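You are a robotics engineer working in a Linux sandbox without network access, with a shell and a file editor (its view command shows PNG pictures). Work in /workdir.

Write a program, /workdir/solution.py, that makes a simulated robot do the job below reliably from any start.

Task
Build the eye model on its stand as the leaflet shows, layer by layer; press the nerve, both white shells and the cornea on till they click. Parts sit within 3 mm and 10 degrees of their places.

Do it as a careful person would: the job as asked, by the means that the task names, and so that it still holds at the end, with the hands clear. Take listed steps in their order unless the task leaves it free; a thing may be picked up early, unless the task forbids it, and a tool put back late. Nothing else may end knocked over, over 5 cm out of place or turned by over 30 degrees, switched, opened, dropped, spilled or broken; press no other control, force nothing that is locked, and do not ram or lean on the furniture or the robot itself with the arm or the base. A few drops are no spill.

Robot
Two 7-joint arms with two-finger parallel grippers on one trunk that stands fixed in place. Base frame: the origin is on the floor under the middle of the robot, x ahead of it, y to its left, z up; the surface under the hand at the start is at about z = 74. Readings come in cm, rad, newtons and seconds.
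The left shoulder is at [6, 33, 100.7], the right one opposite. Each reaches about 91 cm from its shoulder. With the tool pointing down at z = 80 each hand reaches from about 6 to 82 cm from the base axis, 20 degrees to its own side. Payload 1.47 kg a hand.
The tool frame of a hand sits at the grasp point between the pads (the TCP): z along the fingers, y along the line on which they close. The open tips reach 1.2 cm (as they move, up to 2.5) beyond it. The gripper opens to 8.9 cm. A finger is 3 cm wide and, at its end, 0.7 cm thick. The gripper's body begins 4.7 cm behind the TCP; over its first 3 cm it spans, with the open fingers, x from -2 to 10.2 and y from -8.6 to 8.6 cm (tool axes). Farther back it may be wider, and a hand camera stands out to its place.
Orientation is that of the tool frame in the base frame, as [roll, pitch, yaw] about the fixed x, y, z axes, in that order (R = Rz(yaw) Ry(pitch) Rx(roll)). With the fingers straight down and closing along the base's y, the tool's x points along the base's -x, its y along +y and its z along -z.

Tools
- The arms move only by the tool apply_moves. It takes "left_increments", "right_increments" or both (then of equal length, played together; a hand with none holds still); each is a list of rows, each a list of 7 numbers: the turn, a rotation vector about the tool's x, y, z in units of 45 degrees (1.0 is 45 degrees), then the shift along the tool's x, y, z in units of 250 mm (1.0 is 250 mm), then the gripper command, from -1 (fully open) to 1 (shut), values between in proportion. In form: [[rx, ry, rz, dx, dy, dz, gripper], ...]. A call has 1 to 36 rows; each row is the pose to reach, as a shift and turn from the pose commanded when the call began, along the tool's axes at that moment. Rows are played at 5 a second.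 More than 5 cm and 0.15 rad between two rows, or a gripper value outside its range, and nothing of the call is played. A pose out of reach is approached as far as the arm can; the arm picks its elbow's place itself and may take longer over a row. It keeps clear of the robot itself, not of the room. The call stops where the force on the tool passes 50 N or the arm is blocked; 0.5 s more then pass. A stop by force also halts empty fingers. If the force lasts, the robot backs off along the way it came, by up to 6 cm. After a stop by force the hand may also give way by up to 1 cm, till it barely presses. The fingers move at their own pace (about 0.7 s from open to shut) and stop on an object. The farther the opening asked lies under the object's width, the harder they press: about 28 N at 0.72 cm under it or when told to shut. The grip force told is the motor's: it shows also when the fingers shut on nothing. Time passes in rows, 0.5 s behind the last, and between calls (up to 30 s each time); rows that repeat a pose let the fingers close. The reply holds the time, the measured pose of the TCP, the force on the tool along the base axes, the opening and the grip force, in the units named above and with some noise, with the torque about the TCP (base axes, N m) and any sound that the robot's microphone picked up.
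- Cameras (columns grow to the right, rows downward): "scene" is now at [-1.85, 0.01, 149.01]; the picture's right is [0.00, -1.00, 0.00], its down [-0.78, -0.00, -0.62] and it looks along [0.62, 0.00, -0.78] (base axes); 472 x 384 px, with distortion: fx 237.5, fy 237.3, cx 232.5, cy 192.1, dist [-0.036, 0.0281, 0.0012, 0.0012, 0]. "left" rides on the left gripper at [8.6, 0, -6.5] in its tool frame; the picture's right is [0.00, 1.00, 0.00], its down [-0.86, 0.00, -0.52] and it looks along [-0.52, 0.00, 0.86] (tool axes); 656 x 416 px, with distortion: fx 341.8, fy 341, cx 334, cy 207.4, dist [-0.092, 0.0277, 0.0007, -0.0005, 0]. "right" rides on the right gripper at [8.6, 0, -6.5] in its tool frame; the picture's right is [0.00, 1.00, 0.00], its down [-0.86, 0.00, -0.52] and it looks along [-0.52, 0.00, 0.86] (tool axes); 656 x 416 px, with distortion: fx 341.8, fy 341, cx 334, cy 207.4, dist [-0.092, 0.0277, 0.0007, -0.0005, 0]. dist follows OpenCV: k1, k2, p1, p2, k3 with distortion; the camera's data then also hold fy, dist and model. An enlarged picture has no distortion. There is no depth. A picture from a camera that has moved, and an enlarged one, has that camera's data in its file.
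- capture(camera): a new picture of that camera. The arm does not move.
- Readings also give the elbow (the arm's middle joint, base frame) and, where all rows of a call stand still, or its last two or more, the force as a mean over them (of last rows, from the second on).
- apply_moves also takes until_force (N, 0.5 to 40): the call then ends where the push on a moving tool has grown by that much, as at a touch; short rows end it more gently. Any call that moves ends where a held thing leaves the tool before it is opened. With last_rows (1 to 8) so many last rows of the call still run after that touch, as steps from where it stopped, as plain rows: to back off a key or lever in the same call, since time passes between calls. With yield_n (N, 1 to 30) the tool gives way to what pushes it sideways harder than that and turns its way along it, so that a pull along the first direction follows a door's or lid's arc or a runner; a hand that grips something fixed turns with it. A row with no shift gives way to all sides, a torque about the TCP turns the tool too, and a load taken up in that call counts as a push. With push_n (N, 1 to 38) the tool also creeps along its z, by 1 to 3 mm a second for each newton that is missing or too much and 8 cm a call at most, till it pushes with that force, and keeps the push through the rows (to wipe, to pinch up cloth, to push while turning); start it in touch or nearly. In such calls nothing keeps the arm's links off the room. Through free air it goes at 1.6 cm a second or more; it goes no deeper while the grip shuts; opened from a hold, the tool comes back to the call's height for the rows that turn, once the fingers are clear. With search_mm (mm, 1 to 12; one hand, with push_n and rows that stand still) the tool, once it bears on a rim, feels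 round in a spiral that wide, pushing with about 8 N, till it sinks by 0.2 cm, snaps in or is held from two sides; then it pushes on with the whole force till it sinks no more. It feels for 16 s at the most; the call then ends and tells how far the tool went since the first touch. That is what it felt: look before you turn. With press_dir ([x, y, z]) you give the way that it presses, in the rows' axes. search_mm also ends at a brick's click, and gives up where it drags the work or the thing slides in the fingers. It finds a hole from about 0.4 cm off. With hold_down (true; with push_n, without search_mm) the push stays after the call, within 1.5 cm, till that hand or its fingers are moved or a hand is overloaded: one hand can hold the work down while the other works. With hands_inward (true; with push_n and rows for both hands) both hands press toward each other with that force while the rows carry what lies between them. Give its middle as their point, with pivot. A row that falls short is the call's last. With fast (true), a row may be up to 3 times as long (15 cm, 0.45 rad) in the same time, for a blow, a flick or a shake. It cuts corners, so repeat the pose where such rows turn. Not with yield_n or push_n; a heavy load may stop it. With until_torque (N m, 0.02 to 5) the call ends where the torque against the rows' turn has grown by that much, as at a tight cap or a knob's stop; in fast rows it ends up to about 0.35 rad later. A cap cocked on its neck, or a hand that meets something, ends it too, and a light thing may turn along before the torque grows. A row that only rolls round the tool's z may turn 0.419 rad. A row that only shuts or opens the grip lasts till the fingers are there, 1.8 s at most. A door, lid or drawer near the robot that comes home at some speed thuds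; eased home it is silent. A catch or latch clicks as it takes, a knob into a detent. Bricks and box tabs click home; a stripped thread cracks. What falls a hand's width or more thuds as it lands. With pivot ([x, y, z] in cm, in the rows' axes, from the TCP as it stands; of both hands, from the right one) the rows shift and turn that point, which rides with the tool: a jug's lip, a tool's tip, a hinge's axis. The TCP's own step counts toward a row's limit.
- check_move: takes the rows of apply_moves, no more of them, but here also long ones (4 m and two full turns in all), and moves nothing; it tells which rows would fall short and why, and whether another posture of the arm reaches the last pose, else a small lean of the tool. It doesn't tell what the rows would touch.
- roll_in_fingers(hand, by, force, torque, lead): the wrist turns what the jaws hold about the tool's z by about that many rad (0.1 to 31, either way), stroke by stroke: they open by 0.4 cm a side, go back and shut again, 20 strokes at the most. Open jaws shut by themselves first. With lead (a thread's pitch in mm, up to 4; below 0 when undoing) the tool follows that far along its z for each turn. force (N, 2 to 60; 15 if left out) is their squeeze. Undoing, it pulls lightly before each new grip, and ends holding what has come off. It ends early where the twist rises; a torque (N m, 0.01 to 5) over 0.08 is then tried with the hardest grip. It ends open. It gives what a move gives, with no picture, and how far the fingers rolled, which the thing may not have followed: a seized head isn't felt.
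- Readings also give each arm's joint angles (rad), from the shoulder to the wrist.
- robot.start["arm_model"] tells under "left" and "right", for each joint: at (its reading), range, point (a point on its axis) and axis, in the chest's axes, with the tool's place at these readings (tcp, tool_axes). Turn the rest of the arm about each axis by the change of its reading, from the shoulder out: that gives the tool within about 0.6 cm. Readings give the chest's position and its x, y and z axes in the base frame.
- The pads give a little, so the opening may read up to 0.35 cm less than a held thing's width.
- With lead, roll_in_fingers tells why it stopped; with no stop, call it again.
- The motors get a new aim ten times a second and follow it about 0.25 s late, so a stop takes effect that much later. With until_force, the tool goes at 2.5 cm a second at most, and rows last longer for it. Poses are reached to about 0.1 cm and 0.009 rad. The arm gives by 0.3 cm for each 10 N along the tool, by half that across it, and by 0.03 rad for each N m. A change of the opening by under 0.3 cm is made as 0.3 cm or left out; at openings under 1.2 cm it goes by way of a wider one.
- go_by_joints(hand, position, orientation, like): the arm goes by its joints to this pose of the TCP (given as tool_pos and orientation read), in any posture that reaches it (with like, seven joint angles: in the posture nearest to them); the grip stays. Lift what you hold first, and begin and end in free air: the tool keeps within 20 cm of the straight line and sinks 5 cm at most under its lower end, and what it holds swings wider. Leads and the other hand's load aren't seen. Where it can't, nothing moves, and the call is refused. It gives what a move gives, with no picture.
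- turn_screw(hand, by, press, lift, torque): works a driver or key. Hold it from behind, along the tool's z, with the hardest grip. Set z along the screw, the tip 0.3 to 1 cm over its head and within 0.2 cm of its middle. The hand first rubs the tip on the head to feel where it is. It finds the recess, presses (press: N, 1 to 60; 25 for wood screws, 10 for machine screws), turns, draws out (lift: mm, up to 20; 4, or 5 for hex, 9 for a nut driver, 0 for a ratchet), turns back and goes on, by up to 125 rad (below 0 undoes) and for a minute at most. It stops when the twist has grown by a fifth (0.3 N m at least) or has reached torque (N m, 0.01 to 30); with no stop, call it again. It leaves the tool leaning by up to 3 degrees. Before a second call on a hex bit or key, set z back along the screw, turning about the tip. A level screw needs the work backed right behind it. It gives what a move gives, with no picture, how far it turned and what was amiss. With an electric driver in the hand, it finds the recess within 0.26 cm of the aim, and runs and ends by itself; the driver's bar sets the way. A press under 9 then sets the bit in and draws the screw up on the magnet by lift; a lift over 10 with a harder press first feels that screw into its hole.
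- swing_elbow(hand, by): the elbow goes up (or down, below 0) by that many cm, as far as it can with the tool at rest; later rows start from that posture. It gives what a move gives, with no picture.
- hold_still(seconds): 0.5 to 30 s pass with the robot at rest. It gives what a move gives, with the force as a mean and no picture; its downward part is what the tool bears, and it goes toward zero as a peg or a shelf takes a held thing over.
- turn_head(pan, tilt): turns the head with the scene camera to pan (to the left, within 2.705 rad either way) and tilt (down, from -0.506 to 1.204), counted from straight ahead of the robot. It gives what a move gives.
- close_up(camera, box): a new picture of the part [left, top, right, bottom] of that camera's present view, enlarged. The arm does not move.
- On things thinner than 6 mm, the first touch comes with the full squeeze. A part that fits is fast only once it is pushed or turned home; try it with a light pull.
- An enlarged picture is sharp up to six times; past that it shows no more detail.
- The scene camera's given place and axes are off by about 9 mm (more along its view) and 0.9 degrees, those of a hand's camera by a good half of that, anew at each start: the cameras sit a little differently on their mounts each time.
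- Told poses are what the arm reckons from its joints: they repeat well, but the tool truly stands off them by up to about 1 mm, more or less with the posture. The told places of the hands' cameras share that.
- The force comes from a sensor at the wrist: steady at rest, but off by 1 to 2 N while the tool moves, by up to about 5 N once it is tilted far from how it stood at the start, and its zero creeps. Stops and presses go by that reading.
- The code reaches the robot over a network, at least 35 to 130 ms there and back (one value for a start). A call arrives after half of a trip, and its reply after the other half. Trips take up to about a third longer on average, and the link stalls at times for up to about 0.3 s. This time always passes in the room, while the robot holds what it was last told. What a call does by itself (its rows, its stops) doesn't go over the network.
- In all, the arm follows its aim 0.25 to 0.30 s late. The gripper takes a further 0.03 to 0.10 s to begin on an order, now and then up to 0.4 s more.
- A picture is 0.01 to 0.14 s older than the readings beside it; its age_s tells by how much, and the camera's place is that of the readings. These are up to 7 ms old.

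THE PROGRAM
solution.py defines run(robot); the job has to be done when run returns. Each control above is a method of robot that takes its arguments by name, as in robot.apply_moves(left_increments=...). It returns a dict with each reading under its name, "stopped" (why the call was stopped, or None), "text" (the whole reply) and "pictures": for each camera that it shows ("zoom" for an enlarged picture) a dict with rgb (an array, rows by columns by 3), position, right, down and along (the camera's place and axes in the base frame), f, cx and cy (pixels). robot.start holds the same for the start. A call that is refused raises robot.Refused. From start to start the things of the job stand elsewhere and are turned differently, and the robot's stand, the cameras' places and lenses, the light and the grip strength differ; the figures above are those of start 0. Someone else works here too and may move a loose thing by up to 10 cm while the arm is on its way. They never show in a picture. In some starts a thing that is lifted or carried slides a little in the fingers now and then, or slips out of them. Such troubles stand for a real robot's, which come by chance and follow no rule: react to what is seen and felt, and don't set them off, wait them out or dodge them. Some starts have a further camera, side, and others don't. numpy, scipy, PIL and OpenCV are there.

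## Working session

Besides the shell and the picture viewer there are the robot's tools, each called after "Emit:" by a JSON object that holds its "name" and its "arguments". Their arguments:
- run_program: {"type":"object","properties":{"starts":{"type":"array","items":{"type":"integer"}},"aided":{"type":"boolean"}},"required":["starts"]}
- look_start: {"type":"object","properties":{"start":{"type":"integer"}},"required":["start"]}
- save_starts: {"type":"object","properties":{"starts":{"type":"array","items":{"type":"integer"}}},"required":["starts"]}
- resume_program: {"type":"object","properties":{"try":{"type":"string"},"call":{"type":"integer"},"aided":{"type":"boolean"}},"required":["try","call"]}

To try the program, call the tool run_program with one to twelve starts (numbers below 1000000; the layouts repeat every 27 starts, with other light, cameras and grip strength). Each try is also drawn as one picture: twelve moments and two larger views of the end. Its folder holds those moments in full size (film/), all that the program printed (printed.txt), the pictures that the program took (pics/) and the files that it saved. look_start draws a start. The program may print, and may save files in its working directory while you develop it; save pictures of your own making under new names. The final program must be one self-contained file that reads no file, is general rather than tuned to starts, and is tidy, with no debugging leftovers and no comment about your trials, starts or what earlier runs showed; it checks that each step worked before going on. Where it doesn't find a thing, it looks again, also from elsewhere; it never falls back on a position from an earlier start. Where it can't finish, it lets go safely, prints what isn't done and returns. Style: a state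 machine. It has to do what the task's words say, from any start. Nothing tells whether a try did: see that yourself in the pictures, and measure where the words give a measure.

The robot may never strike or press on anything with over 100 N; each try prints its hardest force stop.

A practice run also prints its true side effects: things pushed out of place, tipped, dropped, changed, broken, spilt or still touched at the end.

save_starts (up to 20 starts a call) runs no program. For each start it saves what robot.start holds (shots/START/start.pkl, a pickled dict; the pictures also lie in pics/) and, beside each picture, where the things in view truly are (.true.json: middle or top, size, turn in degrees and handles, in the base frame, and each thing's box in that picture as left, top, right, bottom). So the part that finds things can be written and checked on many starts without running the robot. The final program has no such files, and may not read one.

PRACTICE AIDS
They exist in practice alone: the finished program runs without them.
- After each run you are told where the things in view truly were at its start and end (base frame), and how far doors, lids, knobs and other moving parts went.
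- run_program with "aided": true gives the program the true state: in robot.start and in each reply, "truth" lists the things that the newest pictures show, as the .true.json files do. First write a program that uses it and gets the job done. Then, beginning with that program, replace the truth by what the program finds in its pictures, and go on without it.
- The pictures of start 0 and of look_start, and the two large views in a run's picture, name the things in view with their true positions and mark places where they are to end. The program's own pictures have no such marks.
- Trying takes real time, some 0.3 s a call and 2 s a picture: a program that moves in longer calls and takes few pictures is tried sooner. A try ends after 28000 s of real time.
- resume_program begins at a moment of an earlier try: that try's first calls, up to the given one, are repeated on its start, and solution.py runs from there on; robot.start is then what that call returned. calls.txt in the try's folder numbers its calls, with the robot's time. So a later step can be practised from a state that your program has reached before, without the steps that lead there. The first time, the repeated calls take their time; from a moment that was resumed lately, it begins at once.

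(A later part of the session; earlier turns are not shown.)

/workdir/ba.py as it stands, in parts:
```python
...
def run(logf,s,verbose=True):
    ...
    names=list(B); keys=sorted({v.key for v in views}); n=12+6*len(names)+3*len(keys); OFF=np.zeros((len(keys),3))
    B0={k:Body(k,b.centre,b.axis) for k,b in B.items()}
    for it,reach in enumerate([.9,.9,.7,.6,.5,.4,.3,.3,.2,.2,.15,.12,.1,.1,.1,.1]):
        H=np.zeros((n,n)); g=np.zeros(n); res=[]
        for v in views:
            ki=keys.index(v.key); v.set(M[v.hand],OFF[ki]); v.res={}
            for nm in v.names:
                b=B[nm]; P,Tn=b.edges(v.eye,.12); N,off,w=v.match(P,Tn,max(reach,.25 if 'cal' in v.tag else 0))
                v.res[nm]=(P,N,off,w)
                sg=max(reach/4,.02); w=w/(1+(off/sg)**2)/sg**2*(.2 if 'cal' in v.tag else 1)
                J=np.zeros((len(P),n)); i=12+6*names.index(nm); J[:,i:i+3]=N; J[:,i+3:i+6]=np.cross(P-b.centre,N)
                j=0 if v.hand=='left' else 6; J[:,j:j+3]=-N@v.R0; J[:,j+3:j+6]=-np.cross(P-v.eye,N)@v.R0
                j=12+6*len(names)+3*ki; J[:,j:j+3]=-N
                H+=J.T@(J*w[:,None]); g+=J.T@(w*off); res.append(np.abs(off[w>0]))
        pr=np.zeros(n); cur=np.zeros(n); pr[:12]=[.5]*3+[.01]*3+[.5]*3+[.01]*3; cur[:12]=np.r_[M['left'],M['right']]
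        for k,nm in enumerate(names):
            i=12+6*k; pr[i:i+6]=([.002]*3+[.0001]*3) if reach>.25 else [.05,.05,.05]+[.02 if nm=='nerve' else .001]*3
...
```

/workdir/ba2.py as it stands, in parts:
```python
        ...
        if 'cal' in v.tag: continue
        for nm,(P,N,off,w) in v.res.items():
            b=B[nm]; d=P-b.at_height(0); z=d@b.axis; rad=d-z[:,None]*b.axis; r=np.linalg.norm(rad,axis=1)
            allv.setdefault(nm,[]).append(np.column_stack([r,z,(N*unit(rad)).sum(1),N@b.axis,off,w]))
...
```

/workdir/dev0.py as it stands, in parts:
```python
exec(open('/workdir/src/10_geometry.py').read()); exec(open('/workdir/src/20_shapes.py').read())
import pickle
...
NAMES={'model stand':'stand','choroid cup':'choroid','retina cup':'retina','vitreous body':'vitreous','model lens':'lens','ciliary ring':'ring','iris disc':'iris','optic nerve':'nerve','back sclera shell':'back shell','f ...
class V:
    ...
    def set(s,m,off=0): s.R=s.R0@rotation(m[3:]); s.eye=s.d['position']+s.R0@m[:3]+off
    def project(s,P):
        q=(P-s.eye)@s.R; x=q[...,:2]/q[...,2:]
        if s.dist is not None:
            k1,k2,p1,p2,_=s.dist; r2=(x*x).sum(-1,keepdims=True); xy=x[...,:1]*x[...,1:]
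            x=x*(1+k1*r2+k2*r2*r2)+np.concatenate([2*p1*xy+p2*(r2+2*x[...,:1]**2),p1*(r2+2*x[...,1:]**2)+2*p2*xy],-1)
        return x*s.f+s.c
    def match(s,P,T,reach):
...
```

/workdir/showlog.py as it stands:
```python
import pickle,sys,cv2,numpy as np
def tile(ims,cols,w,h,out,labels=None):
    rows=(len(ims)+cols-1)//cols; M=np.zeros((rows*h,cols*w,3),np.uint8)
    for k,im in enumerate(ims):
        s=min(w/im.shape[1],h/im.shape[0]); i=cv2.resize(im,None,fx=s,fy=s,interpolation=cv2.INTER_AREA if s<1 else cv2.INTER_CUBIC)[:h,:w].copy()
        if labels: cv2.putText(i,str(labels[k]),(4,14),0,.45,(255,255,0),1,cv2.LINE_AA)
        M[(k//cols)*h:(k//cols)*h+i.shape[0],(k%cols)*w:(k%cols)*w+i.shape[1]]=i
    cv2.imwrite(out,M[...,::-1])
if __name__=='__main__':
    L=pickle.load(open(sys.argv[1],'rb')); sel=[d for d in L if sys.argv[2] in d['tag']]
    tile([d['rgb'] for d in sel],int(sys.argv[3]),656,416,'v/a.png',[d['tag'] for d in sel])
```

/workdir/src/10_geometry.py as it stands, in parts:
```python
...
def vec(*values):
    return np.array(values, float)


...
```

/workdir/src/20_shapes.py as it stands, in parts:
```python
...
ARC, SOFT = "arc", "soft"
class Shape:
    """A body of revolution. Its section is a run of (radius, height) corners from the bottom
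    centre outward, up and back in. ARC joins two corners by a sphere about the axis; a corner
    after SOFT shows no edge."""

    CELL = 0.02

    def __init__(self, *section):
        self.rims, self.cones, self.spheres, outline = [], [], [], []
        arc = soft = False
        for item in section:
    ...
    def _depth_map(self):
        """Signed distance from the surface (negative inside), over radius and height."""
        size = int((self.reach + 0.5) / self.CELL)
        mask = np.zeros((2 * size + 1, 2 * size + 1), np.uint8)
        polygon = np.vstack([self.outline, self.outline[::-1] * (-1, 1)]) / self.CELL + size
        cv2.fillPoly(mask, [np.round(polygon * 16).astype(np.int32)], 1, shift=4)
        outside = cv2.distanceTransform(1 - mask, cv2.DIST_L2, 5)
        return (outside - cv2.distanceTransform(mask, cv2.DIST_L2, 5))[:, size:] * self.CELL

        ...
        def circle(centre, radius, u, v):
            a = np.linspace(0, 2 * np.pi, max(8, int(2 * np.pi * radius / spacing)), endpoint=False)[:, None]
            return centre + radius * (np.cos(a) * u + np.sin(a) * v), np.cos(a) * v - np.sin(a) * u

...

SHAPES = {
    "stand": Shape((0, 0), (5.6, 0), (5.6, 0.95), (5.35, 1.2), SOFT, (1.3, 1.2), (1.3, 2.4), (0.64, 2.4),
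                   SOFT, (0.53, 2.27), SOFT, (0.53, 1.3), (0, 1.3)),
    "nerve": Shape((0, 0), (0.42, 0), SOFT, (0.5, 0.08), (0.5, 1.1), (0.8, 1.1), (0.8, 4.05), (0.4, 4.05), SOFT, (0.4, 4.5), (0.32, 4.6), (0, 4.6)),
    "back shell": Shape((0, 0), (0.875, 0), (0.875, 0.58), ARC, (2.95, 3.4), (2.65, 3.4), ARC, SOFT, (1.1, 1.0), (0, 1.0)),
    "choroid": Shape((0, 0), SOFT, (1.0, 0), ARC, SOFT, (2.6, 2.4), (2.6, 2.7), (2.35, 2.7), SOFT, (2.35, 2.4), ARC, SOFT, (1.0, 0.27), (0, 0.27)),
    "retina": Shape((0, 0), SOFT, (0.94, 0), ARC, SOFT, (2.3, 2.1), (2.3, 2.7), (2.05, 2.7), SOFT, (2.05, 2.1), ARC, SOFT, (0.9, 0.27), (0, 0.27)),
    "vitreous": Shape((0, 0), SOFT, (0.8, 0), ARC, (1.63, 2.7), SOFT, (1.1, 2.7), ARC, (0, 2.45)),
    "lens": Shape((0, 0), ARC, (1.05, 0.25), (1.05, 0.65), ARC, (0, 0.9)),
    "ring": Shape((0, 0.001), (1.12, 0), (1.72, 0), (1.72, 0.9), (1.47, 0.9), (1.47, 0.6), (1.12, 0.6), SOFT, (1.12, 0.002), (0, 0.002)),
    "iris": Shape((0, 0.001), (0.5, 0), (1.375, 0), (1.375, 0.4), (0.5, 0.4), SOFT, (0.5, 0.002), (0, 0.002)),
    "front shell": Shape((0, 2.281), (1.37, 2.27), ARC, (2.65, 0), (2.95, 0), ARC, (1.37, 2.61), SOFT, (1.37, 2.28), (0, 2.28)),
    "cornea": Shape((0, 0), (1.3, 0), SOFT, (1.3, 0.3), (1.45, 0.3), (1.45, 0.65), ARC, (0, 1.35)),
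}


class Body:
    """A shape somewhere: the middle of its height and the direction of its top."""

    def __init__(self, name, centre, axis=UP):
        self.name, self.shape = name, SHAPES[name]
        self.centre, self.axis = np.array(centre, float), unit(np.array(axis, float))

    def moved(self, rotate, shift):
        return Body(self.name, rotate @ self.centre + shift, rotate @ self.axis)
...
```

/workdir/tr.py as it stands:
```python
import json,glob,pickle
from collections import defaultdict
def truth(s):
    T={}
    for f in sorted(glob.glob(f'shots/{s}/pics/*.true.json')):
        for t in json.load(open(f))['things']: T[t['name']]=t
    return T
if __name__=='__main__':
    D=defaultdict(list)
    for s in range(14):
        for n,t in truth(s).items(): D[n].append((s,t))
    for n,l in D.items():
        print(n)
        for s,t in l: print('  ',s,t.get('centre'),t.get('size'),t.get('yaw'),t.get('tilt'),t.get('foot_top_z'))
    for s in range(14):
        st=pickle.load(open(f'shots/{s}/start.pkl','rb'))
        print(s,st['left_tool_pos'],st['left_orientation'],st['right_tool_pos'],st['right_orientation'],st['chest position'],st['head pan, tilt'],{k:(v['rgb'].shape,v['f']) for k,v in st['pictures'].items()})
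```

View /workdir/v/top.png

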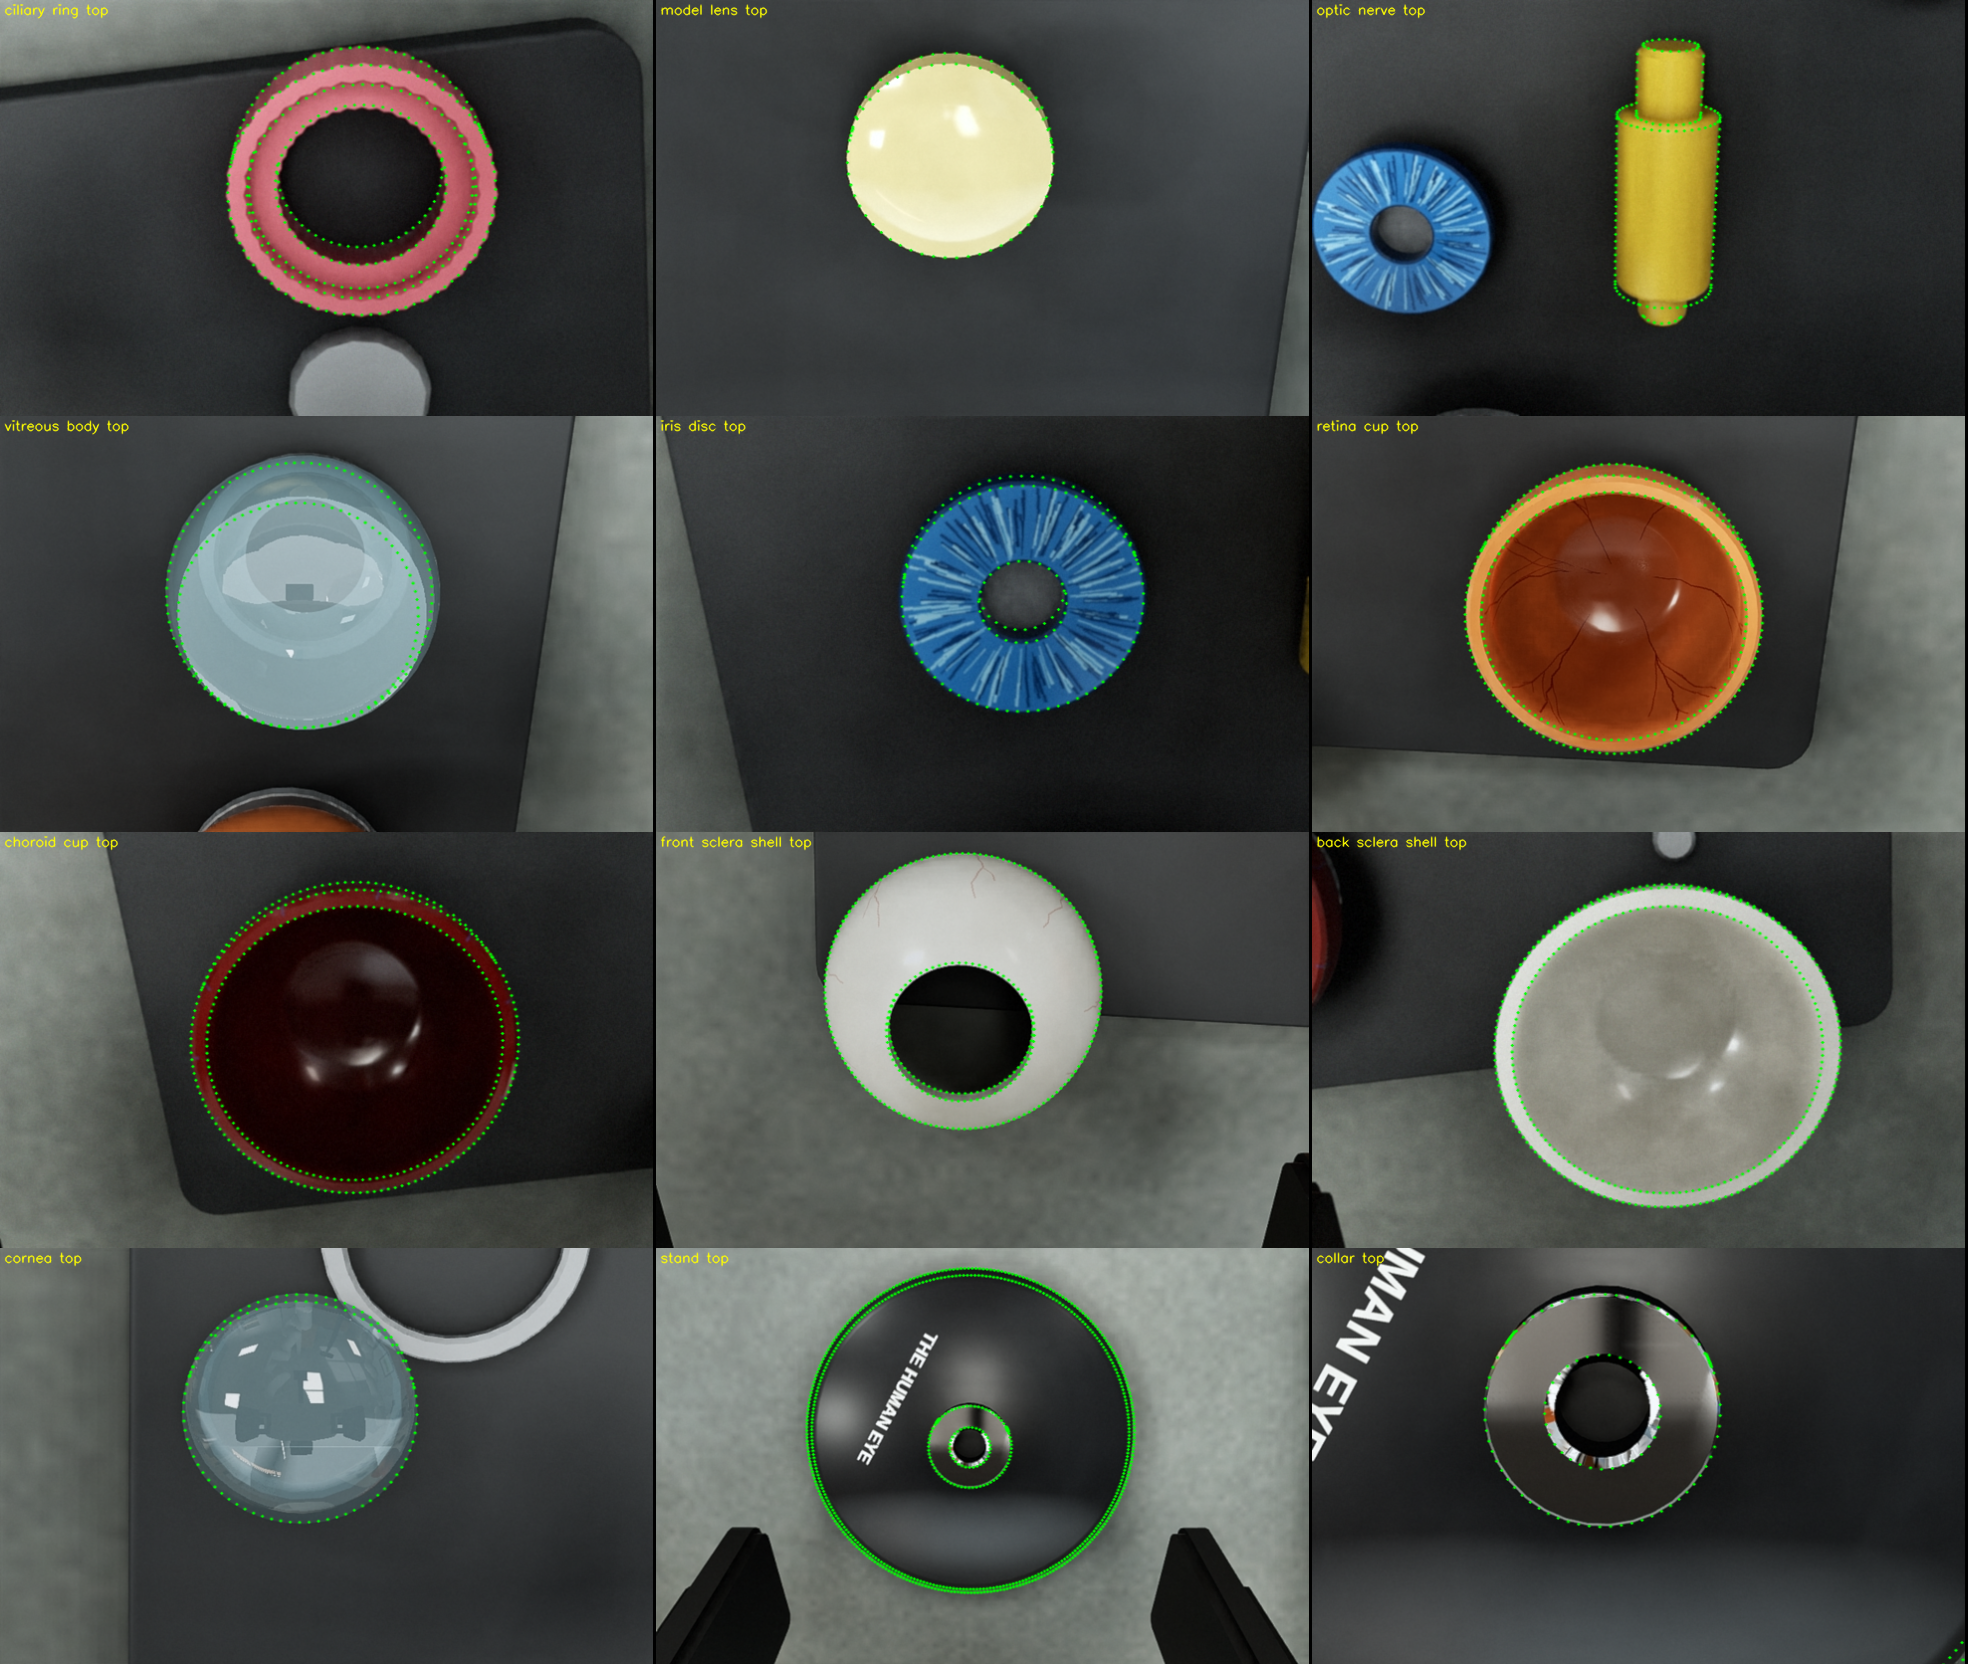

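```bash
cd /workdir; sed -i 's/v.res\[nm\]=(P,N,off,w)/v.res[nm]=(P,N,off,w,b)/' ba.py; sed -i 's/for nm,(P,N,off,w) in v.res.items():/for nm,(P,N,off,w,b) in v.res.items():/; s/b=B\[nm\]; d=P/d=P/' ba2.py
python3 - <<'EOF'
p='/workdir/src/20_shapes.py'; s=open(p).read()
s=s.replace('SOFT, (0.8, 0), ARC, (1.63, 2.7)','SOFT, (0.85, 0), ARC, (1.72, 2.75)').replace('(1.1, 2.7), ARC, (0, 2.45)','(1.1, 2.75), ARC, (0, 2.45)')
s=s.replace('(1.37,','(1.345,').replace('(0.875,','(0.9,').replace('(0.9, 0.58)','(0.9, 0.59)').replace('(5.6, 0.95), (5.35, 1.2)','(5.6, 1.0), SOFT, (5.35, 1.2)')
open(p,'w').write(s)
EOF
python3 ba2.py | grep -v ' low '
```

```text
median res 0.018099753884598613
left [-0.473  0.159  0.109] [-0.613  0.261 -0.538]
right [ 0.252  0.794 -0.818] [0.233 0.241 0.012]
off [0.01  0.012 0.017] [0.003 0.006 0.006]
median res 0.013727605063468217
left [-0.067  0.052  1.25 ] [-0.427 -0.319 -0.882]
right [-0.477 -0.348 -0.112] [-0.573  0.19  -0.096]
off [0.006 0.008 0.012] [0.003 0.004 0.004]
ring
   rim (1.12, 0) -> [ 1.133 -0.038] n 42 e 0.014 w 0.85
   rim (1.72, 0) -> [ 1.726 -0.018] n 84 e 0.009 w 0.86
   rim (1.72, 0.9) -> [1.729 0.891] n 180 e 0.007 w 0.93
   rim (1.47, 0.9) -> [1.506 0.893] n 152 e 0.006 w 0.88
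   rim (1.47, 0.6) -> [1.448 0.655] n 82 e 0.006 w 0.84
   rim (1.12, 0.6) -> [1.088 0.649] n 91 e 0.005 w 0.94
   cone (1.72, 0, 1.72, 0.9) dr [0.017] n 28 e 0.009
lens
   rim (1.05, 0.25) -> [1.049 0.247] n 102 e 0.003 w 0.91
   rim (1.05, 0.65) -> [1.058 0.639] n 192 e 0.007 w 0.95
   sph [2.33 2.33] -> [2.334 2.345] n 25 e 0.007
   sph [ 2.33 -1.43] -> [ 2.338 -1.393] n 30 e 0.009
   cone (1.05, 0.25, 1.05, 0.65) dr [0.005] n 24 e 0.008
nerve
   rim (0.42, 0) -> [0.406 0.007] n 42 e 0.007 w 0.87
   rim (0.5, 1.1) -> [0.505 1.083] n 30 e 0.004 w 0.83
   rim (0.8, 1.1) -> [0.78  1.102] n 66 e 0.019 w 0.73
   rim (0.8, 4.05) -> [0.798 4.02 ] n 42 e 0.011 w 0.86
   rim (0.32, 4.6) -> [0.338 4.63 ] n 7 e 0.001 w 0.93
   cone (0.5, 0.08, 0.5, 1.1) dr [0.007] n 32 e 0.003
   cone (0.8, 1.1, 0.8, 4.05) dr [-0.012] n 96 e 0.003
vitreous
   rim (1.72, 2.75) -> [1.697 2.764] n 360 e 0.008 w 0.90
   sph [1.974 1.782] -> [1.97  1.753] n 314 e 0.008
iris
   rim (0.5, 0) -> [ 0.525 -0.105] n 26 e 0.012 w 0.78
   rim (1.375, 0) -> [ 1.34  -0.018] n 132 e 0.015 w 0.70
   rim (1.375, 0.4) -> [1.379 0.397] n 284 e 0.004 w 0.83
   rim (0.5, 0.4) -> [0.514 0.397] n 104 e 0.005 w 0.79
   cone (1.375, 0, 1.375, 0.4) dr [0.003] n 24 e 0.005
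retina
   rim (2.3, 2.7) -> [2.297 2.679] n 480 e 0.006 w 0.92
   rim (2.05, 2.7) -> [2.066 2.724] n 428 e 0.014 w 0.90
   sph [2.3   2.099] -> [2.292 2.049] n 192 e 0.006
   cone (2.3, 2.1, 2.3, 2.7) dr [-0.006] n 40 e 0.003
choroid
   rim (2.6, 2.7) -> [2.596 2.691] n 272 e 0.013 w 0.85
   rim (2.35, 2.7) -> [2.376 2.71 ] n 246 e 0.009 w 0.88
   sph [2.6 2.4] -> [2.587 2.348] n 107 e 0.012
   cone (2.6, 2.4, 2.6, 2.7) dr [0.002] n 8 e 0.005
front shell
   rim (1.345, 2.27) -> [1.351 2.287] n 136 e 0.005 w 0.93
   rim (2.95, 0) -> [ 2.959 -0.022] n 246 e 0.005 w 0.93
   rim (1.345, 2.61) -> [1.342 2.612] n 280 e 0.004 w 0.94
   sph [ 2.95  -0.016] -> [ 2.959 -0.025] n 323 e 0.005
back shell
   rim (0.9, 0) -> [0.964 0.032] n 25 e 0.006 w 0.87
   rim (0.9, 0.59) -> [0.906 0.595] n 9 e 0.005 w 0.95
   rim (2.95, 3.4) -> [2.947 3.399] n 308 e 0.005 w 0.94
   rim (2.65, 3.4) -> [2.656 3.4  ] n 276 e 0.005 w 0.86
   sph [2.95  3.399] -> [2.935 3.403] n 123 e 0.008
   cone (0.9, 0, 0.9, 0.59) dr [0.031] n 6 e 0.030
cornea
   rim (1.3, 0) -> [ 1.267 -0.027] n 70 e 0.014 w 0.87
   rim (1.45, 0.3) -> [1.457 0.28 ] n 136 e 0.007 w 0.80
   rim (1.45, 0.65) -> [1.458 0.688] n 242 e 0.008 w 0.82
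   sph [ 1.852 -0.502] -> [ 1.902 -0.568] n 54 e 0.015
   cone (1.45, 0.3, 1.45, 0.65) dr [0.005] n 16 e 0.009
stand
   rim (5.6, 0) -> [5.61  0.015] n 500 e 0.053 w 0.46
   rim (5.6, 1.0) -> [5.598 0.967] n 1860 e 0.058 w 0.44
   rim (1.3, 2.4) -> [1.31  2.418] n 544 e 0.008 w 0.90
   rim (0.64, 2.4) -> [0.641 2.45 ] n 264 e 0.008 w 0.92
   cone (5.6, 0, 5.6, 1.0) dr [0.009] n 64 e 0.054
   cone (5.6, 1.0, 5.35, 1.2) dr [-0.045] n 16 e 0.050
   cone (1.3, 1.2, 1.3, 2.4) dr [0.005] n 160 e 0.008
```

```bash
cd /workdir; python3 - <<'EOF'
import re
p='/workdir/src/20_shapes.py'; s=open(p).read()
a=s.index('SHAPES = {'); b=s.index('class Body')
s=s[:a]+'''SHAPES = {
    "stand": Shape((0, 0), (5.6, 0), (5.6, 0.97), SOFT, (5.3, 1.2), SOFT, (1.31, 1.2), (1.31, 2.4), (0.64, 2.4),
                   SOFT, (0.53, 2.27), SOFT, (0.53, 1.2), (0, 1.2)),
    "nerve": Shape((0, 0), (0.41, 0), SOFT, (0.5, 0.09), (0.5, 1.1), (0.79, 1.1), (0.79, 4.02), SOFT, (0.4, 4.03),
                   SOFT, (0.4, 4.53), (0.33, 4.61), (0, 4.61)),
    "back shell": Shape((0, 0), (0.95, 0), (0.95, 0.61), ARC, (2.95, 3.4), (2.655, 3.4), ARC, SOFT, (1.1, 1.05),
                        (0, 1.05)),
    "choroid": Shape((0, 0), (1.11, 0), ARC, SOFT, (2.595, 2.35), (2.595, 2.7), (2.37, 2.7), SOFT, (2.37, 2.35),
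                     ARC, SOFT, (1.1, 0.3), (0, 0.3)),
    "retina": Shape((0, 0), (1.03, 0), ARC, SOFT, (2.295, 2.05), (2.295, 2.7), (2.06, 2.7), SOFT, (2.06, 2.05),
                    ARC, SOFT, (1.0, 0.3), (0, 0.3)),
    "vitreous": Shape((0, 0), (0.9, 0), ARC, (1.7, 2.75), SOFT, (1.1, 2.75), ARC, (0, 2.5)),
    "lens": Shape((0, 0), ARC, (1.055, 0.26), (1.055, 0.66), ARC, (0, 0.93)),
    "ring": Shape((1.1, 0), (1.73, 0), (1.73, 0.9), (1.49, 0.9), (1.46, 0.65), (1.1, 0.65)),
    "iris": Shape((0.51, 0), (1.378, 0), (1.378, 0.4), (0.51, 0.4)),
    "front shell": Shape((2.655, 0), (2.955, 0), ARC, (1.345, 2.63), (1.35, 2.3), ARC, SOFT, (2.655, 0)),
    "cornea": Shape((0, 0), (1.28, 0), SOFT, (1.31, 0.3), (1.457, 0.3), (1.457, 0.7), ARC, (0, 1.36)),
}


'''+s[b:]
s=s.replace('''        polygon = np.vstack([self.outline, self.outline[::-1] * (-1, 1)]) / self.CELL + size
        cv2.fillPoly(mask, [np.round(polygon * 16).astype(np.int32)], 1, shift=4)
''','''        for side in (1, -1):
            polygon = self.outline * (side, 1) / self.CELL + size
            cv2.fillPoly(mask, [np.round(polygon * 16).astype(np.int32)], 1, shift=4)
''').replace('''corners from the bottom
    centre outward, up and back in. ARC''','''corners, along the bottom
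    outward, then up and back in. ARC''')
open(p,'w').write(s)
EOF
python3 ba2.py | head -32 | grep -v 'rim\|cone\|sph'; cat > fing.py <<'EOF'
from dev0 import *
ims=[]
for s in (8,6):
    L=pickle.load(open(f'runs/004_start{s}/log.pkl','rb')); M=pickle.load(open(f'M{s}.pkl','rb'))
    for h in M:
        E=[];Rs=[];told=[]
        for d in L:
            if d['hand']!=h: continue
            v=V(d,M[h]); st=d['read']; R=Rotation.from_euler('xyz',st[h+'_orientation']).as_matrix(); p=np.array(st[h+'_tool_pos'])
            E.append(R.T@(v.eye-p)); Rs.append(R.T@v.R); told.append(R.T@(d['position']-p))
        E=np.mean(E,0); Rm=Rotation.from_matrix(Rs).mean().as_matrix(); print(s,h,'eye in tool',E,'told',np.mean(told,0))
        for d in L:
            if d['hand']==h and 'finger' in d['tag']:
                v=V(d); v.eye=E; v.R=Rm; sg=-1 if d['tag'][-1]=='L' else 1
                im=np.clip((v.rgb/255.)**.5*255,0,255).astype(np.uint8)
                def line(a,b,c):
                    u=v.project(np.array([a,b])*(1,sg,1)); cv2.line(im,*[tuple((x*16).astype(int)) for x in u],c,1,cv2.LINE_AA,4)
                y=4.445
                line((-1.5,y,1.2),(1.5,y,1.2),(255,0,0)); line((-1.5,y,1.2),(-1.5,y,-3),(255,0,0)); line((1.5,y,1.2),(1.5,y,-3),(255,0,0))
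                line((1.6,y+.7,1.2),(1.6,y+.7,-3),(0,255,0)); line((1.6,y+.7,1.2),(1.6,y,1.2),(0,255,0))
                ims.append(im)
tile(ims[:6],3,656,416,'v/a.png')
EOF
python3 fing.py
```

```text
median res 0.01560315930055367
left [-0.478  0.164  0.084] [-0.62   0.277 -0.529]
right [ 0.245  0.799 -0.817] [0.228 0.25  0.021]
stand [58.174 -7.474 75.191] [-0.026 -0.074 -0.009] low 73.97
choroid [66.097 10.191 76.181] [-0.003 -0.009 -0.019] low 74.83
retina [ 66.596 -25.008  76.209] [-0.004 -0.108  0.009] low 74.86
vitreous [ 60.637 -24.643  76.186] [-0.063 -0.043 -0.014] low 74.81
lens [ 54.913 -24.293  76.138] [-0.087  0.007  0.138] low 75.67
ring [52.118 17.481 75.242] [ 0.018 -0.019 -0.058] low 74.79
iris [60.187  9.398 75.774] [-0.013 -0.002 -0.026] low 75.57
nerve [59.5   13.568 75.527] [ 0.    -0.032 -0.073] low 74.72
back shell [68.308 18.638 76.48 ] [ 0.008  0.038 -0.02 ] low 74.78
front shell [ 69.616 -35.001  76.164] [-0.084 -0.101  0.064] low 74.85
cornea [ 57.295 -35.244  75.57 ] [-0.005 -0.044  0.07 ] low 74.89
off [0.008 0.014 0.016] [0.003 0.007 0.005]
median res 0.010880522383376954
left [-0.08   0.056  1.233] [-0.417 -0.289 -0.903]
right [-0.478 -0.345 -0.116] [-0.578  0.182 -0.127]
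stand [61.168 -9.15  75.157] [ 0.068  0.05  -0.043] low 73.95
retina [ 68.163 -24.661  76.195] [ 0.063  0.039 -0.005] low 74.84
vitreous [ 62.319 -23.419  76.161] [ 0.119  0.081 -0.039] low 74.79
lens [ 56.718 -22.26   76.06 ] [0.118 0.04  0.06 ] low 75.59
iris [61.912  8.621 75.816] [0.012 0.021 0.016] low 75.62
front shell [ 64.263 -33.137  76.127] [0.063 0.063 0.027] low 74.81
cornea [ 53.863 -27.713  75.494] [ 0.063  0.087 -0.006] low 74.81
off [0.005 0.009 0.009] [0.002 0.004 0.003]
ring
8 left eye in tool [ 8.412 -0.534 -6.483] told [ 8.596 -0.056 -6.471]
8 right eye in tool [ 8.527  0.23  -7.534] told [ 8.789 -0.014 -6.422]
6 left eye in tool [ 7.949 -0.004 -5.441] told [ 8.634  0.075 -6.468]
6 right eye in tool [ 8.888 -0.522 -6.387] told [ 8.533 -0.045 -6.466]
```

View /workdir/v/a.png

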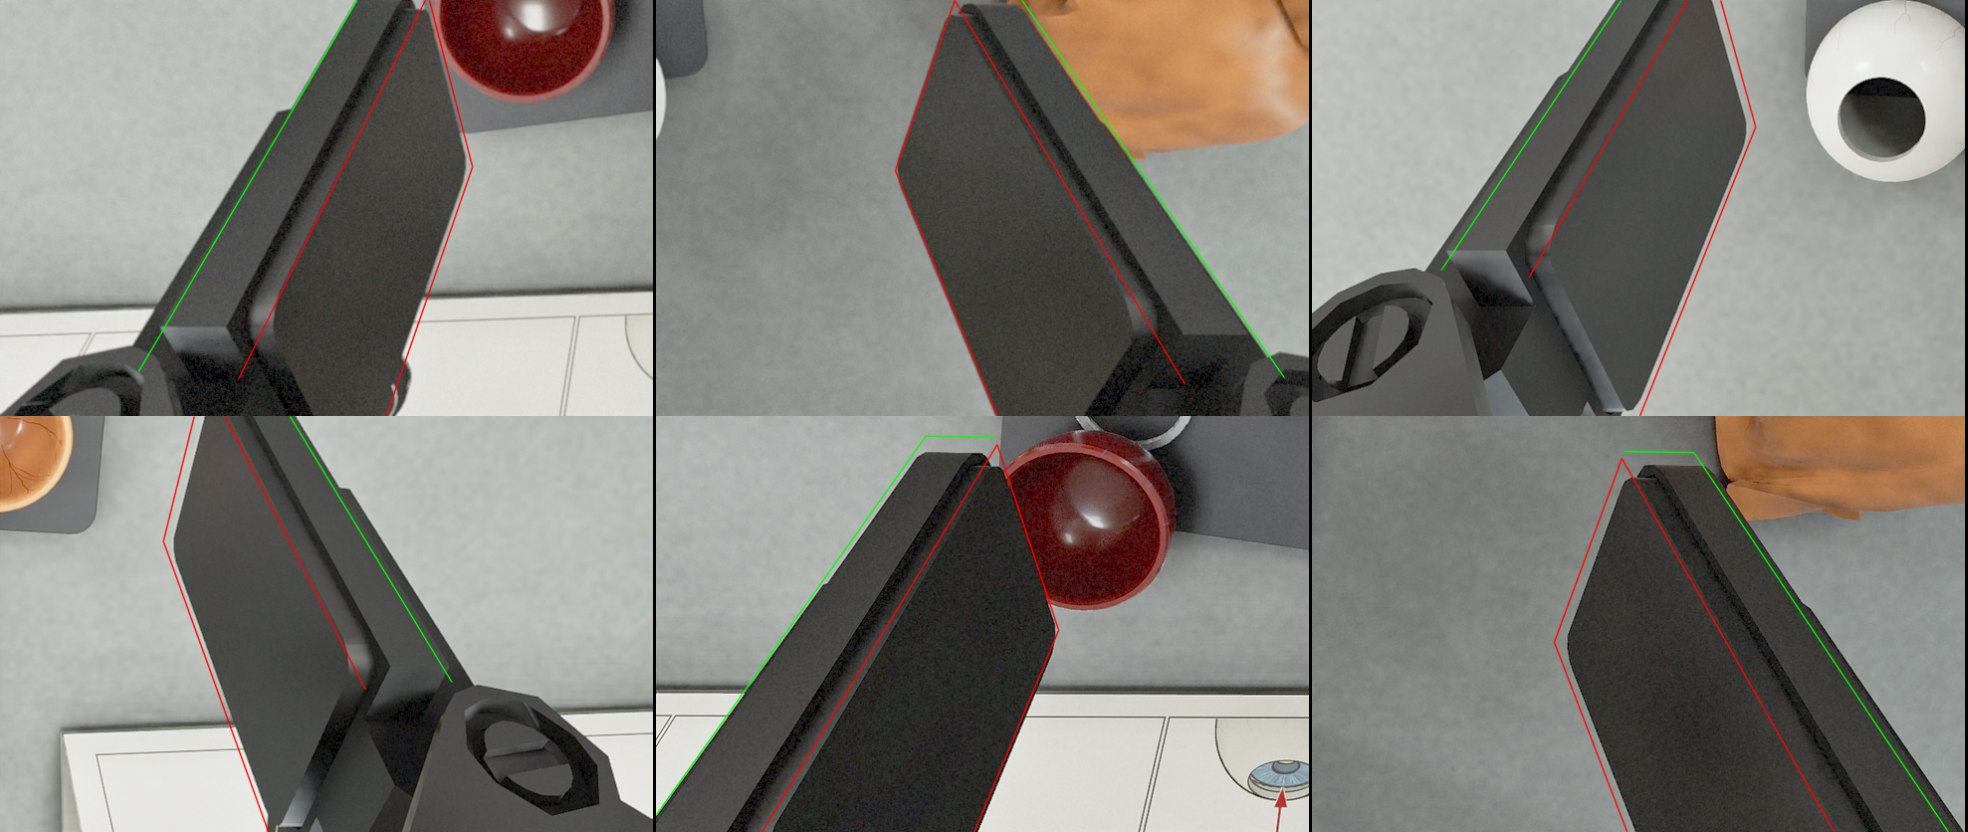

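```bash
cd /workdir; cat > fing2.py <<'EOF'
from dev0 import *
CAM=vec(8.6,0,-6.5); a=np.arctan2(.5163,.8564); CR=np.array([[0,-np.cos(a),-np.sin(a)],[1,0,0],[0,-np.sin(a),np.cos(a)]])
# line: point, direction axis, range, free axes
LINES=[[vec(-1.5,4.46,0),2,(-2.4,.8)],[vec(0,4.46,1.12),0,(-1.2,1.1)],[vec(1.6,5.1,0),2,(-.2,.9)],[vec(1.6,0,1.12),1,(4.75,5.0)],[vec(.8,5.6,0),2,(-2.6,-1.0)]]
inst=[]
for s in (8,6):
    L=pickle.load(open(f'runs/004_start{s}/log.pkl','rb')); M=pickle.load(open(f'M{s}.pkl','rb'))
    for h in M:
        def mk(d,rgb=None):
            d=dict(d); d.update(position=CAM,right=CR[:,0],down=CR[:,1],along=CR[:,2]); 
            if rgb is not None: d['rgb']=rgb
            return V(d,M[h])
        full=[d for d in L if d['hand']==h and 'cal' in d['tag']]
        inst.append(dict(M=M[h],zoom=[mk(d) for d in L if d['hand']==h and 'finger' in d['tag']],full=[mk(d) for d in full],mx=[mk(full[0],np.max([d['rgb'] for d in full],0))]))
def pts(l):
    p,ax,(a,b)=l; t=np.arange(a,b,.05); P=np.tile(p,(len(t),1)); P[:,ax]=t; T=np.zeros_like(P); T[:,ax]=1
    return np.vstack([P,P*(1,-1,1)]),np.vstack([T,T]),np.r_[np.ones(len(t)),-np.ones(len(t))]
if __name__=='__main__':
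  for reach in (.3,.2,.15,.1,.08,.08):
    for l in LINES:
        P,T,sg=pts(l); JJ=[];O=[];W=[];per=[]
        for I in inst:
            for v in I['zoom']:
                N,off,w=v.match(P,T,reach); JJ.append(N*np.column_stack([sg*0+1,sg,sg*0+1])); O.append(off); W.append(w); per.append(np.median(off[w>.5]) if (w>.5).any() else np.nan)
        J=np.vstack(JJ);O=np.concatenate(O);W=np.concatenate(W); W=W/(1+(O/(reach/3))**2)
        l[0]+=np.linalg.solve(J.T@(J*W[:,None])+np.eye(3)*3,J.T@(W*O))
        if reach==.08: print(l[0],np.array(per))
  ims=[]
  for I in inst:
    for kind in ('zoom','full','mx'):
        m=I['M'].copy()
        for reach in (.15,.1,.1,.08,.08,.08):
            H=np.diag(1/vec(.5,.5,.5,.01,.01,.01)**2); g=-H@m
            for v in I[kind]:
                v.set(m)
                for l in LINES:
                    P,T,sg=pts(l); N,off,w=v.match(P,T,reach*(1 if kind=='zoom' else 1.5)); w=w**2/(1+(off/.015)**2)/.015**2
                    J=np.hstack([-N@v.R0,-np.cross(P-v.eye,N)@v.R0]); H+=J.T@(J*w[:,None]); g+=J.T@(w*off)
            m+=np.linalg.solve(H,g)
        d=m-I['M']; print(kind,d[:3],np.degrees(d[3:]),'sd',np.degrees(np.sqrt(np.diag(np.linalg.inv(H))[3:])))
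    v=I['mx'][0]; im=cv2.resize(v.rgb,None,fx=2,fy=2,interpolation=cv2.INTER_CUBIC)
    for l in LINES:
        for u in v.project(pts(l)[0])*2+.5: im[int(u[1])%832,int(u[0])]=(255,0,0)
    ims.append(im[440:,150:1150])
  tile(ims,2,1000,392,'v/a.png')
EOF
python3 fing2.py
```

```text
[-1.514  4.46   0.   ] [-0.011 -0.026 -0.05   0.008  0.018  0.019  0.022 -0.019]
[0.    4.529 1.198] [-0.067  0.031  0.045 -0.057  0.034  0.027  0.001 -0.02 ]
[1.601 5.141 0.   ] [-0.03  -0.006    nan  0.038  0.002  0.029  0.023 -0.012]
[1.513 0.    1.036] [   nan    nan    nan    nan -0.03   0.003  0.011  0.003]
[0.869 5.768 0.   ] [-0.007 -0.019 -0.061  0.029  0.008  0.013  0.048 -0.026]
[-1.512  4.46   0.   ] [-0.013 -0.025 -0.051  0.009  0.017  0.02   0.021 -0.018]
[0.    4.531 1.203] [-0.067  0.031  0.045 -0.057  0.035  0.026  0.001 -0.02 ]
[1.598 5.144 0.   ] [-0.032 -0.005    nan  0.038  0.001  0.03   0.022 -0.011]
[1.513 0.    1.037] [   nan    nan    nan    nan -0.03   0.002  0.011  0.003]
[0.868 5.77  0.   ] [-0.008 -0.018 -0.063  0.03   0.007  0.015  0.046 -0.025]
zoom [-0.001  0.132 -0.121] [ 0.492 -0.105 -0.015] sd [0.117 0.12  0.059]
full [ 0.013  0.111 -0.106] [ 0.45  -0.107  0.034] sd [0.062 0.065 0.031]
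mx [ 0.005  0.096 -0.097] [ 0.353 -0.064  0.027] sd [0.123 0.125 0.058]
zoom [ 0.001 -0.134  0.084] [ 0.073 -0.143 -0.057] sd [0.13  0.11  0.057]
full [-0.027 -0.092  0.073] [ 0.34   0.005 -0.099] sd [0.056 0.054 0.025]
mx [-0.031 -0.103  0.071] [ 0.275  0.02  -0.114] sd [0.109 0.105 0.048]
zoom [ 0.041  0.036 -0.025] [0.351 0.011 0.197] sd [0.139 0.142 0.061]
full [ 0.039  0.039 -0.02 ] [0.362 0.057 0.203] sd [0.069 0.075 0.032]
mx [ 0.033  0.036 -0.02 ] [0.336 0.1   0.201] sd [0.13  0.138 0.059]
zoom [ 0.08   0.128 -0.013] [ 0.609 -0.381 -0.02 ] sd [0.112 0.101 0.05 ]
full [ 0.086  0.116 -0.006] [ 0.531 -0.364 -0.013] sd [0.061 0.056 0.027]
mx [ 0.187  0.149 -0.037] [ 0.719 -0.79   0.142] sd [0.125 0.126 0.058]
```

View /workdir/v/a.png

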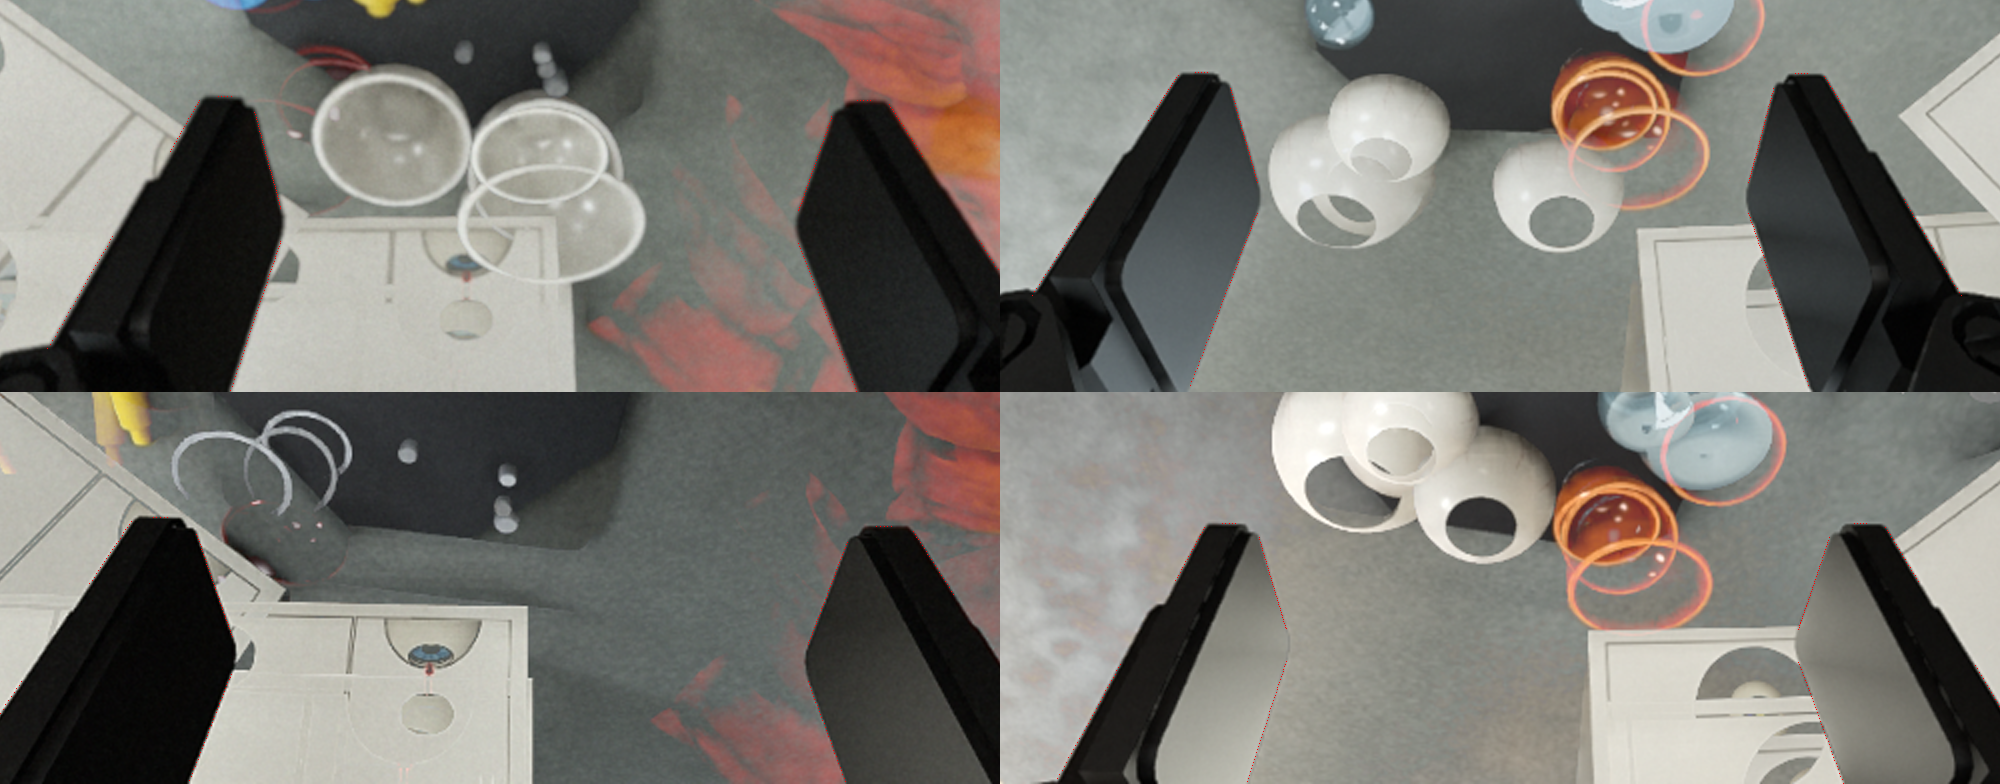

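```bash
cd /workdir
cat > col.py <<'EOF'
from dev0 import *
import json
cols={'choroid':(120,0,0),'retina':(255,128,0),'vitreous':(0,255,255),'lens':(255,255,128),'ring':(255,80,160),'iris':(0,60,255),'nerve':(200,200,0),'back shell':(255,255,255),'front shell':(200,255,200),'cornea':(0,160,160),'stand':(128,0,255),'table':(0,255,0),'shirt':(128,70,30),'board':(110,110,110)}
D={k:[] for k in cols}
for s in range(14):
  for h in ('left','right'):
    st=pickle.load(open(f'shots/{s}/start.pkl','rb')); im=cv2.GaussianBlur(st['pictures'][h]['rgb'].astype(np.float32),(0,0),1)
    lg=np.log(im+12); flat=lg.reshape(-1,3); ch=flat-flat.mean(1,keepdims=True)
    ok=(np.abs(ch).max(1)<.15)&(flat.mean(1)>4.3); ref=np.median(flat[ok],0); lg=lg-ref
    if h=='left': print(s,np.exp(ref)-12,end='; ')
    f=np.dstack([lg[...,0]-lg[...,1],lg[...,1]-lg[...,2],lg.mean(2)])
    D['table'].append(f[5:100:8,150:500:12].reshape(-1,3))
    for t in json.load(open(f'shots/{s}/pics/000_{h}.true.json'))['things']:
        n=NAMES.get(t['name']) or {'orange t-shirt':'shirt'}.get(t['name']) or ('board' if 'board' in t['name'] else None)
        if not n or 'box' not in t: continue
        l,tp,r,b=t['box']
        if l<0 or r>656 or b>270: continue
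        yy,xx=np.mgrid[:416,:656]; m=((xx-(l+r)/2)/(r-l)*2)**2+((yy-(tp+b)/2)/(b-tp)*2)**2<(.15 if n=='nerve' else .6)
        p=f[m]; D[n].append(p[::max(1,len(p)//120)])
I=np.zeros((800,1600,3),np.uint8)
for n,l in D.items():
    if not l: continue
    p=np.vstack(l); print('\n',n.ljust(12),*[np.percentile(p[:,k],[10,30,50,70,90]).round(2) for k in range(3)],end='')
    for a,b,c in p:
        cv2.circle(I,(int(250+a*300),int(600-b*300)),1,cols[n],-1); cv2.circle(I,(int(1200+(a+b)*200),int(250-c*250)),1,cols[n],-1)
cv2.imwrite('v/a.png',I[...,::-1])
EOF
python3 col.py
```

```text
0 [140.746 143.783 142.832]; 1 [133.691 142.853 138.413]; 2 [126.975 127.53  120.031]; 3 [144.165 149.659 155.83 ]; 4 [140.026 149.815 151.884]; 5 [128.461 134.28  138.425]; 6 [114.727 120.692 115.64 ]; 7 [195.223 197.23  185.957]; 8 [146.139 153.299 146.986]; 9 [131.514 138.327 136.795]; 10 [123.752 133.892 140.113]; 11 [112.304 113.716 113.268]; 12 [137.739 132.241 128.928]; 13 [139.641 149.07  145.145]; 
 choroid      [0.36 0.64 0.77 0.96 1.15] [-0.04 -0.02 -0.    0.02  0.06] [-2.13 -2.04 -1.83 -1.36 -0.87]
 retina       [0.51 0.7  0.86 0.95 1.01] [0.39 0.55 0.69 0.78 0.86] [-1.29 -1.14 -1.   -0.77 -0.33]
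 vitreous     [-0.13 -0.1  -0.08 -0.06 -0.04] [-0.08 -0.06 -0.06 -0.05 -0.03] [-0.22  0.06  0.17  0.29  0.42]
 lens         [0.04 0.05 0.06 0.08 0.1 ] [0.1  0.15 0.17 0.19 0.23] [0.25 0.38 0.43 0.49 0.56]
 ring         [0.08 0.47 0.58 0.65 0.73] [-0.14 -0.12 -0.11 -0.09 -0.05] [-1.6  -1.23 -0.64 -0.28 -0.07]
 iris         [-0.67 -0.59 -0.55 -0.5  -0.28] [-0.38 -0.34 -0.3  -0.27 -0.21] [-0.53 -0.24 -0.13 -0.07  0.01]
 nerve        [0.11 0.13 0.15 0.18 0.21] [0.7  0.8  0.86 0.94 1.02] [-0.2  -0.02  0.07  0.13  0.19]
 back shell   [0.03 0.04 0.04 0.05 0.07] [0.01 0.03 0.04 0.05 0.06] [-0.17 -0.02  0.05  0.13  0.2 ]
 front shell  [0.02 0.02 0.03 0.04 0.07] [-0.03  0.    0.02  0.02  0.04] [-1.79  0.16  0.37  0.46  0.56]
 cornea       [-0.13 -0.11 -0.1  -0.07 -0.05] [-0.09 -0.08 -0.07 -0.06 -0.04] [-0.1  -0.01  0.1   0.18  0.32]
 stand        [-0.02 -0.    0.01  0.02  0.06] [-0.1  -0.07 -0.05 -0.03 -0.  ] [-1.47 -1.19 -0.92 -0.6  -0.17]
 table        [-0.02 -0.01 -0.01  0.    0.01] [-0.02 -0.01 -0.    0.    0.01] [-0.12 -0.03  0.03  0.08  0.16]
 shirt        [0.25 0.39 0.47 0.57 0.7 ] [0.45 0.56 0.6  0.62 0.67] [-0.57 -0.25 -0.04  0.08  0.23]
 board        [-0.02 -0.    0.01  0.02  0.04] [-0.09 -0.07 -0.06 -0.05  0.  ] [-1.03 -0.82 -0.73 -0.64  0.01]
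```

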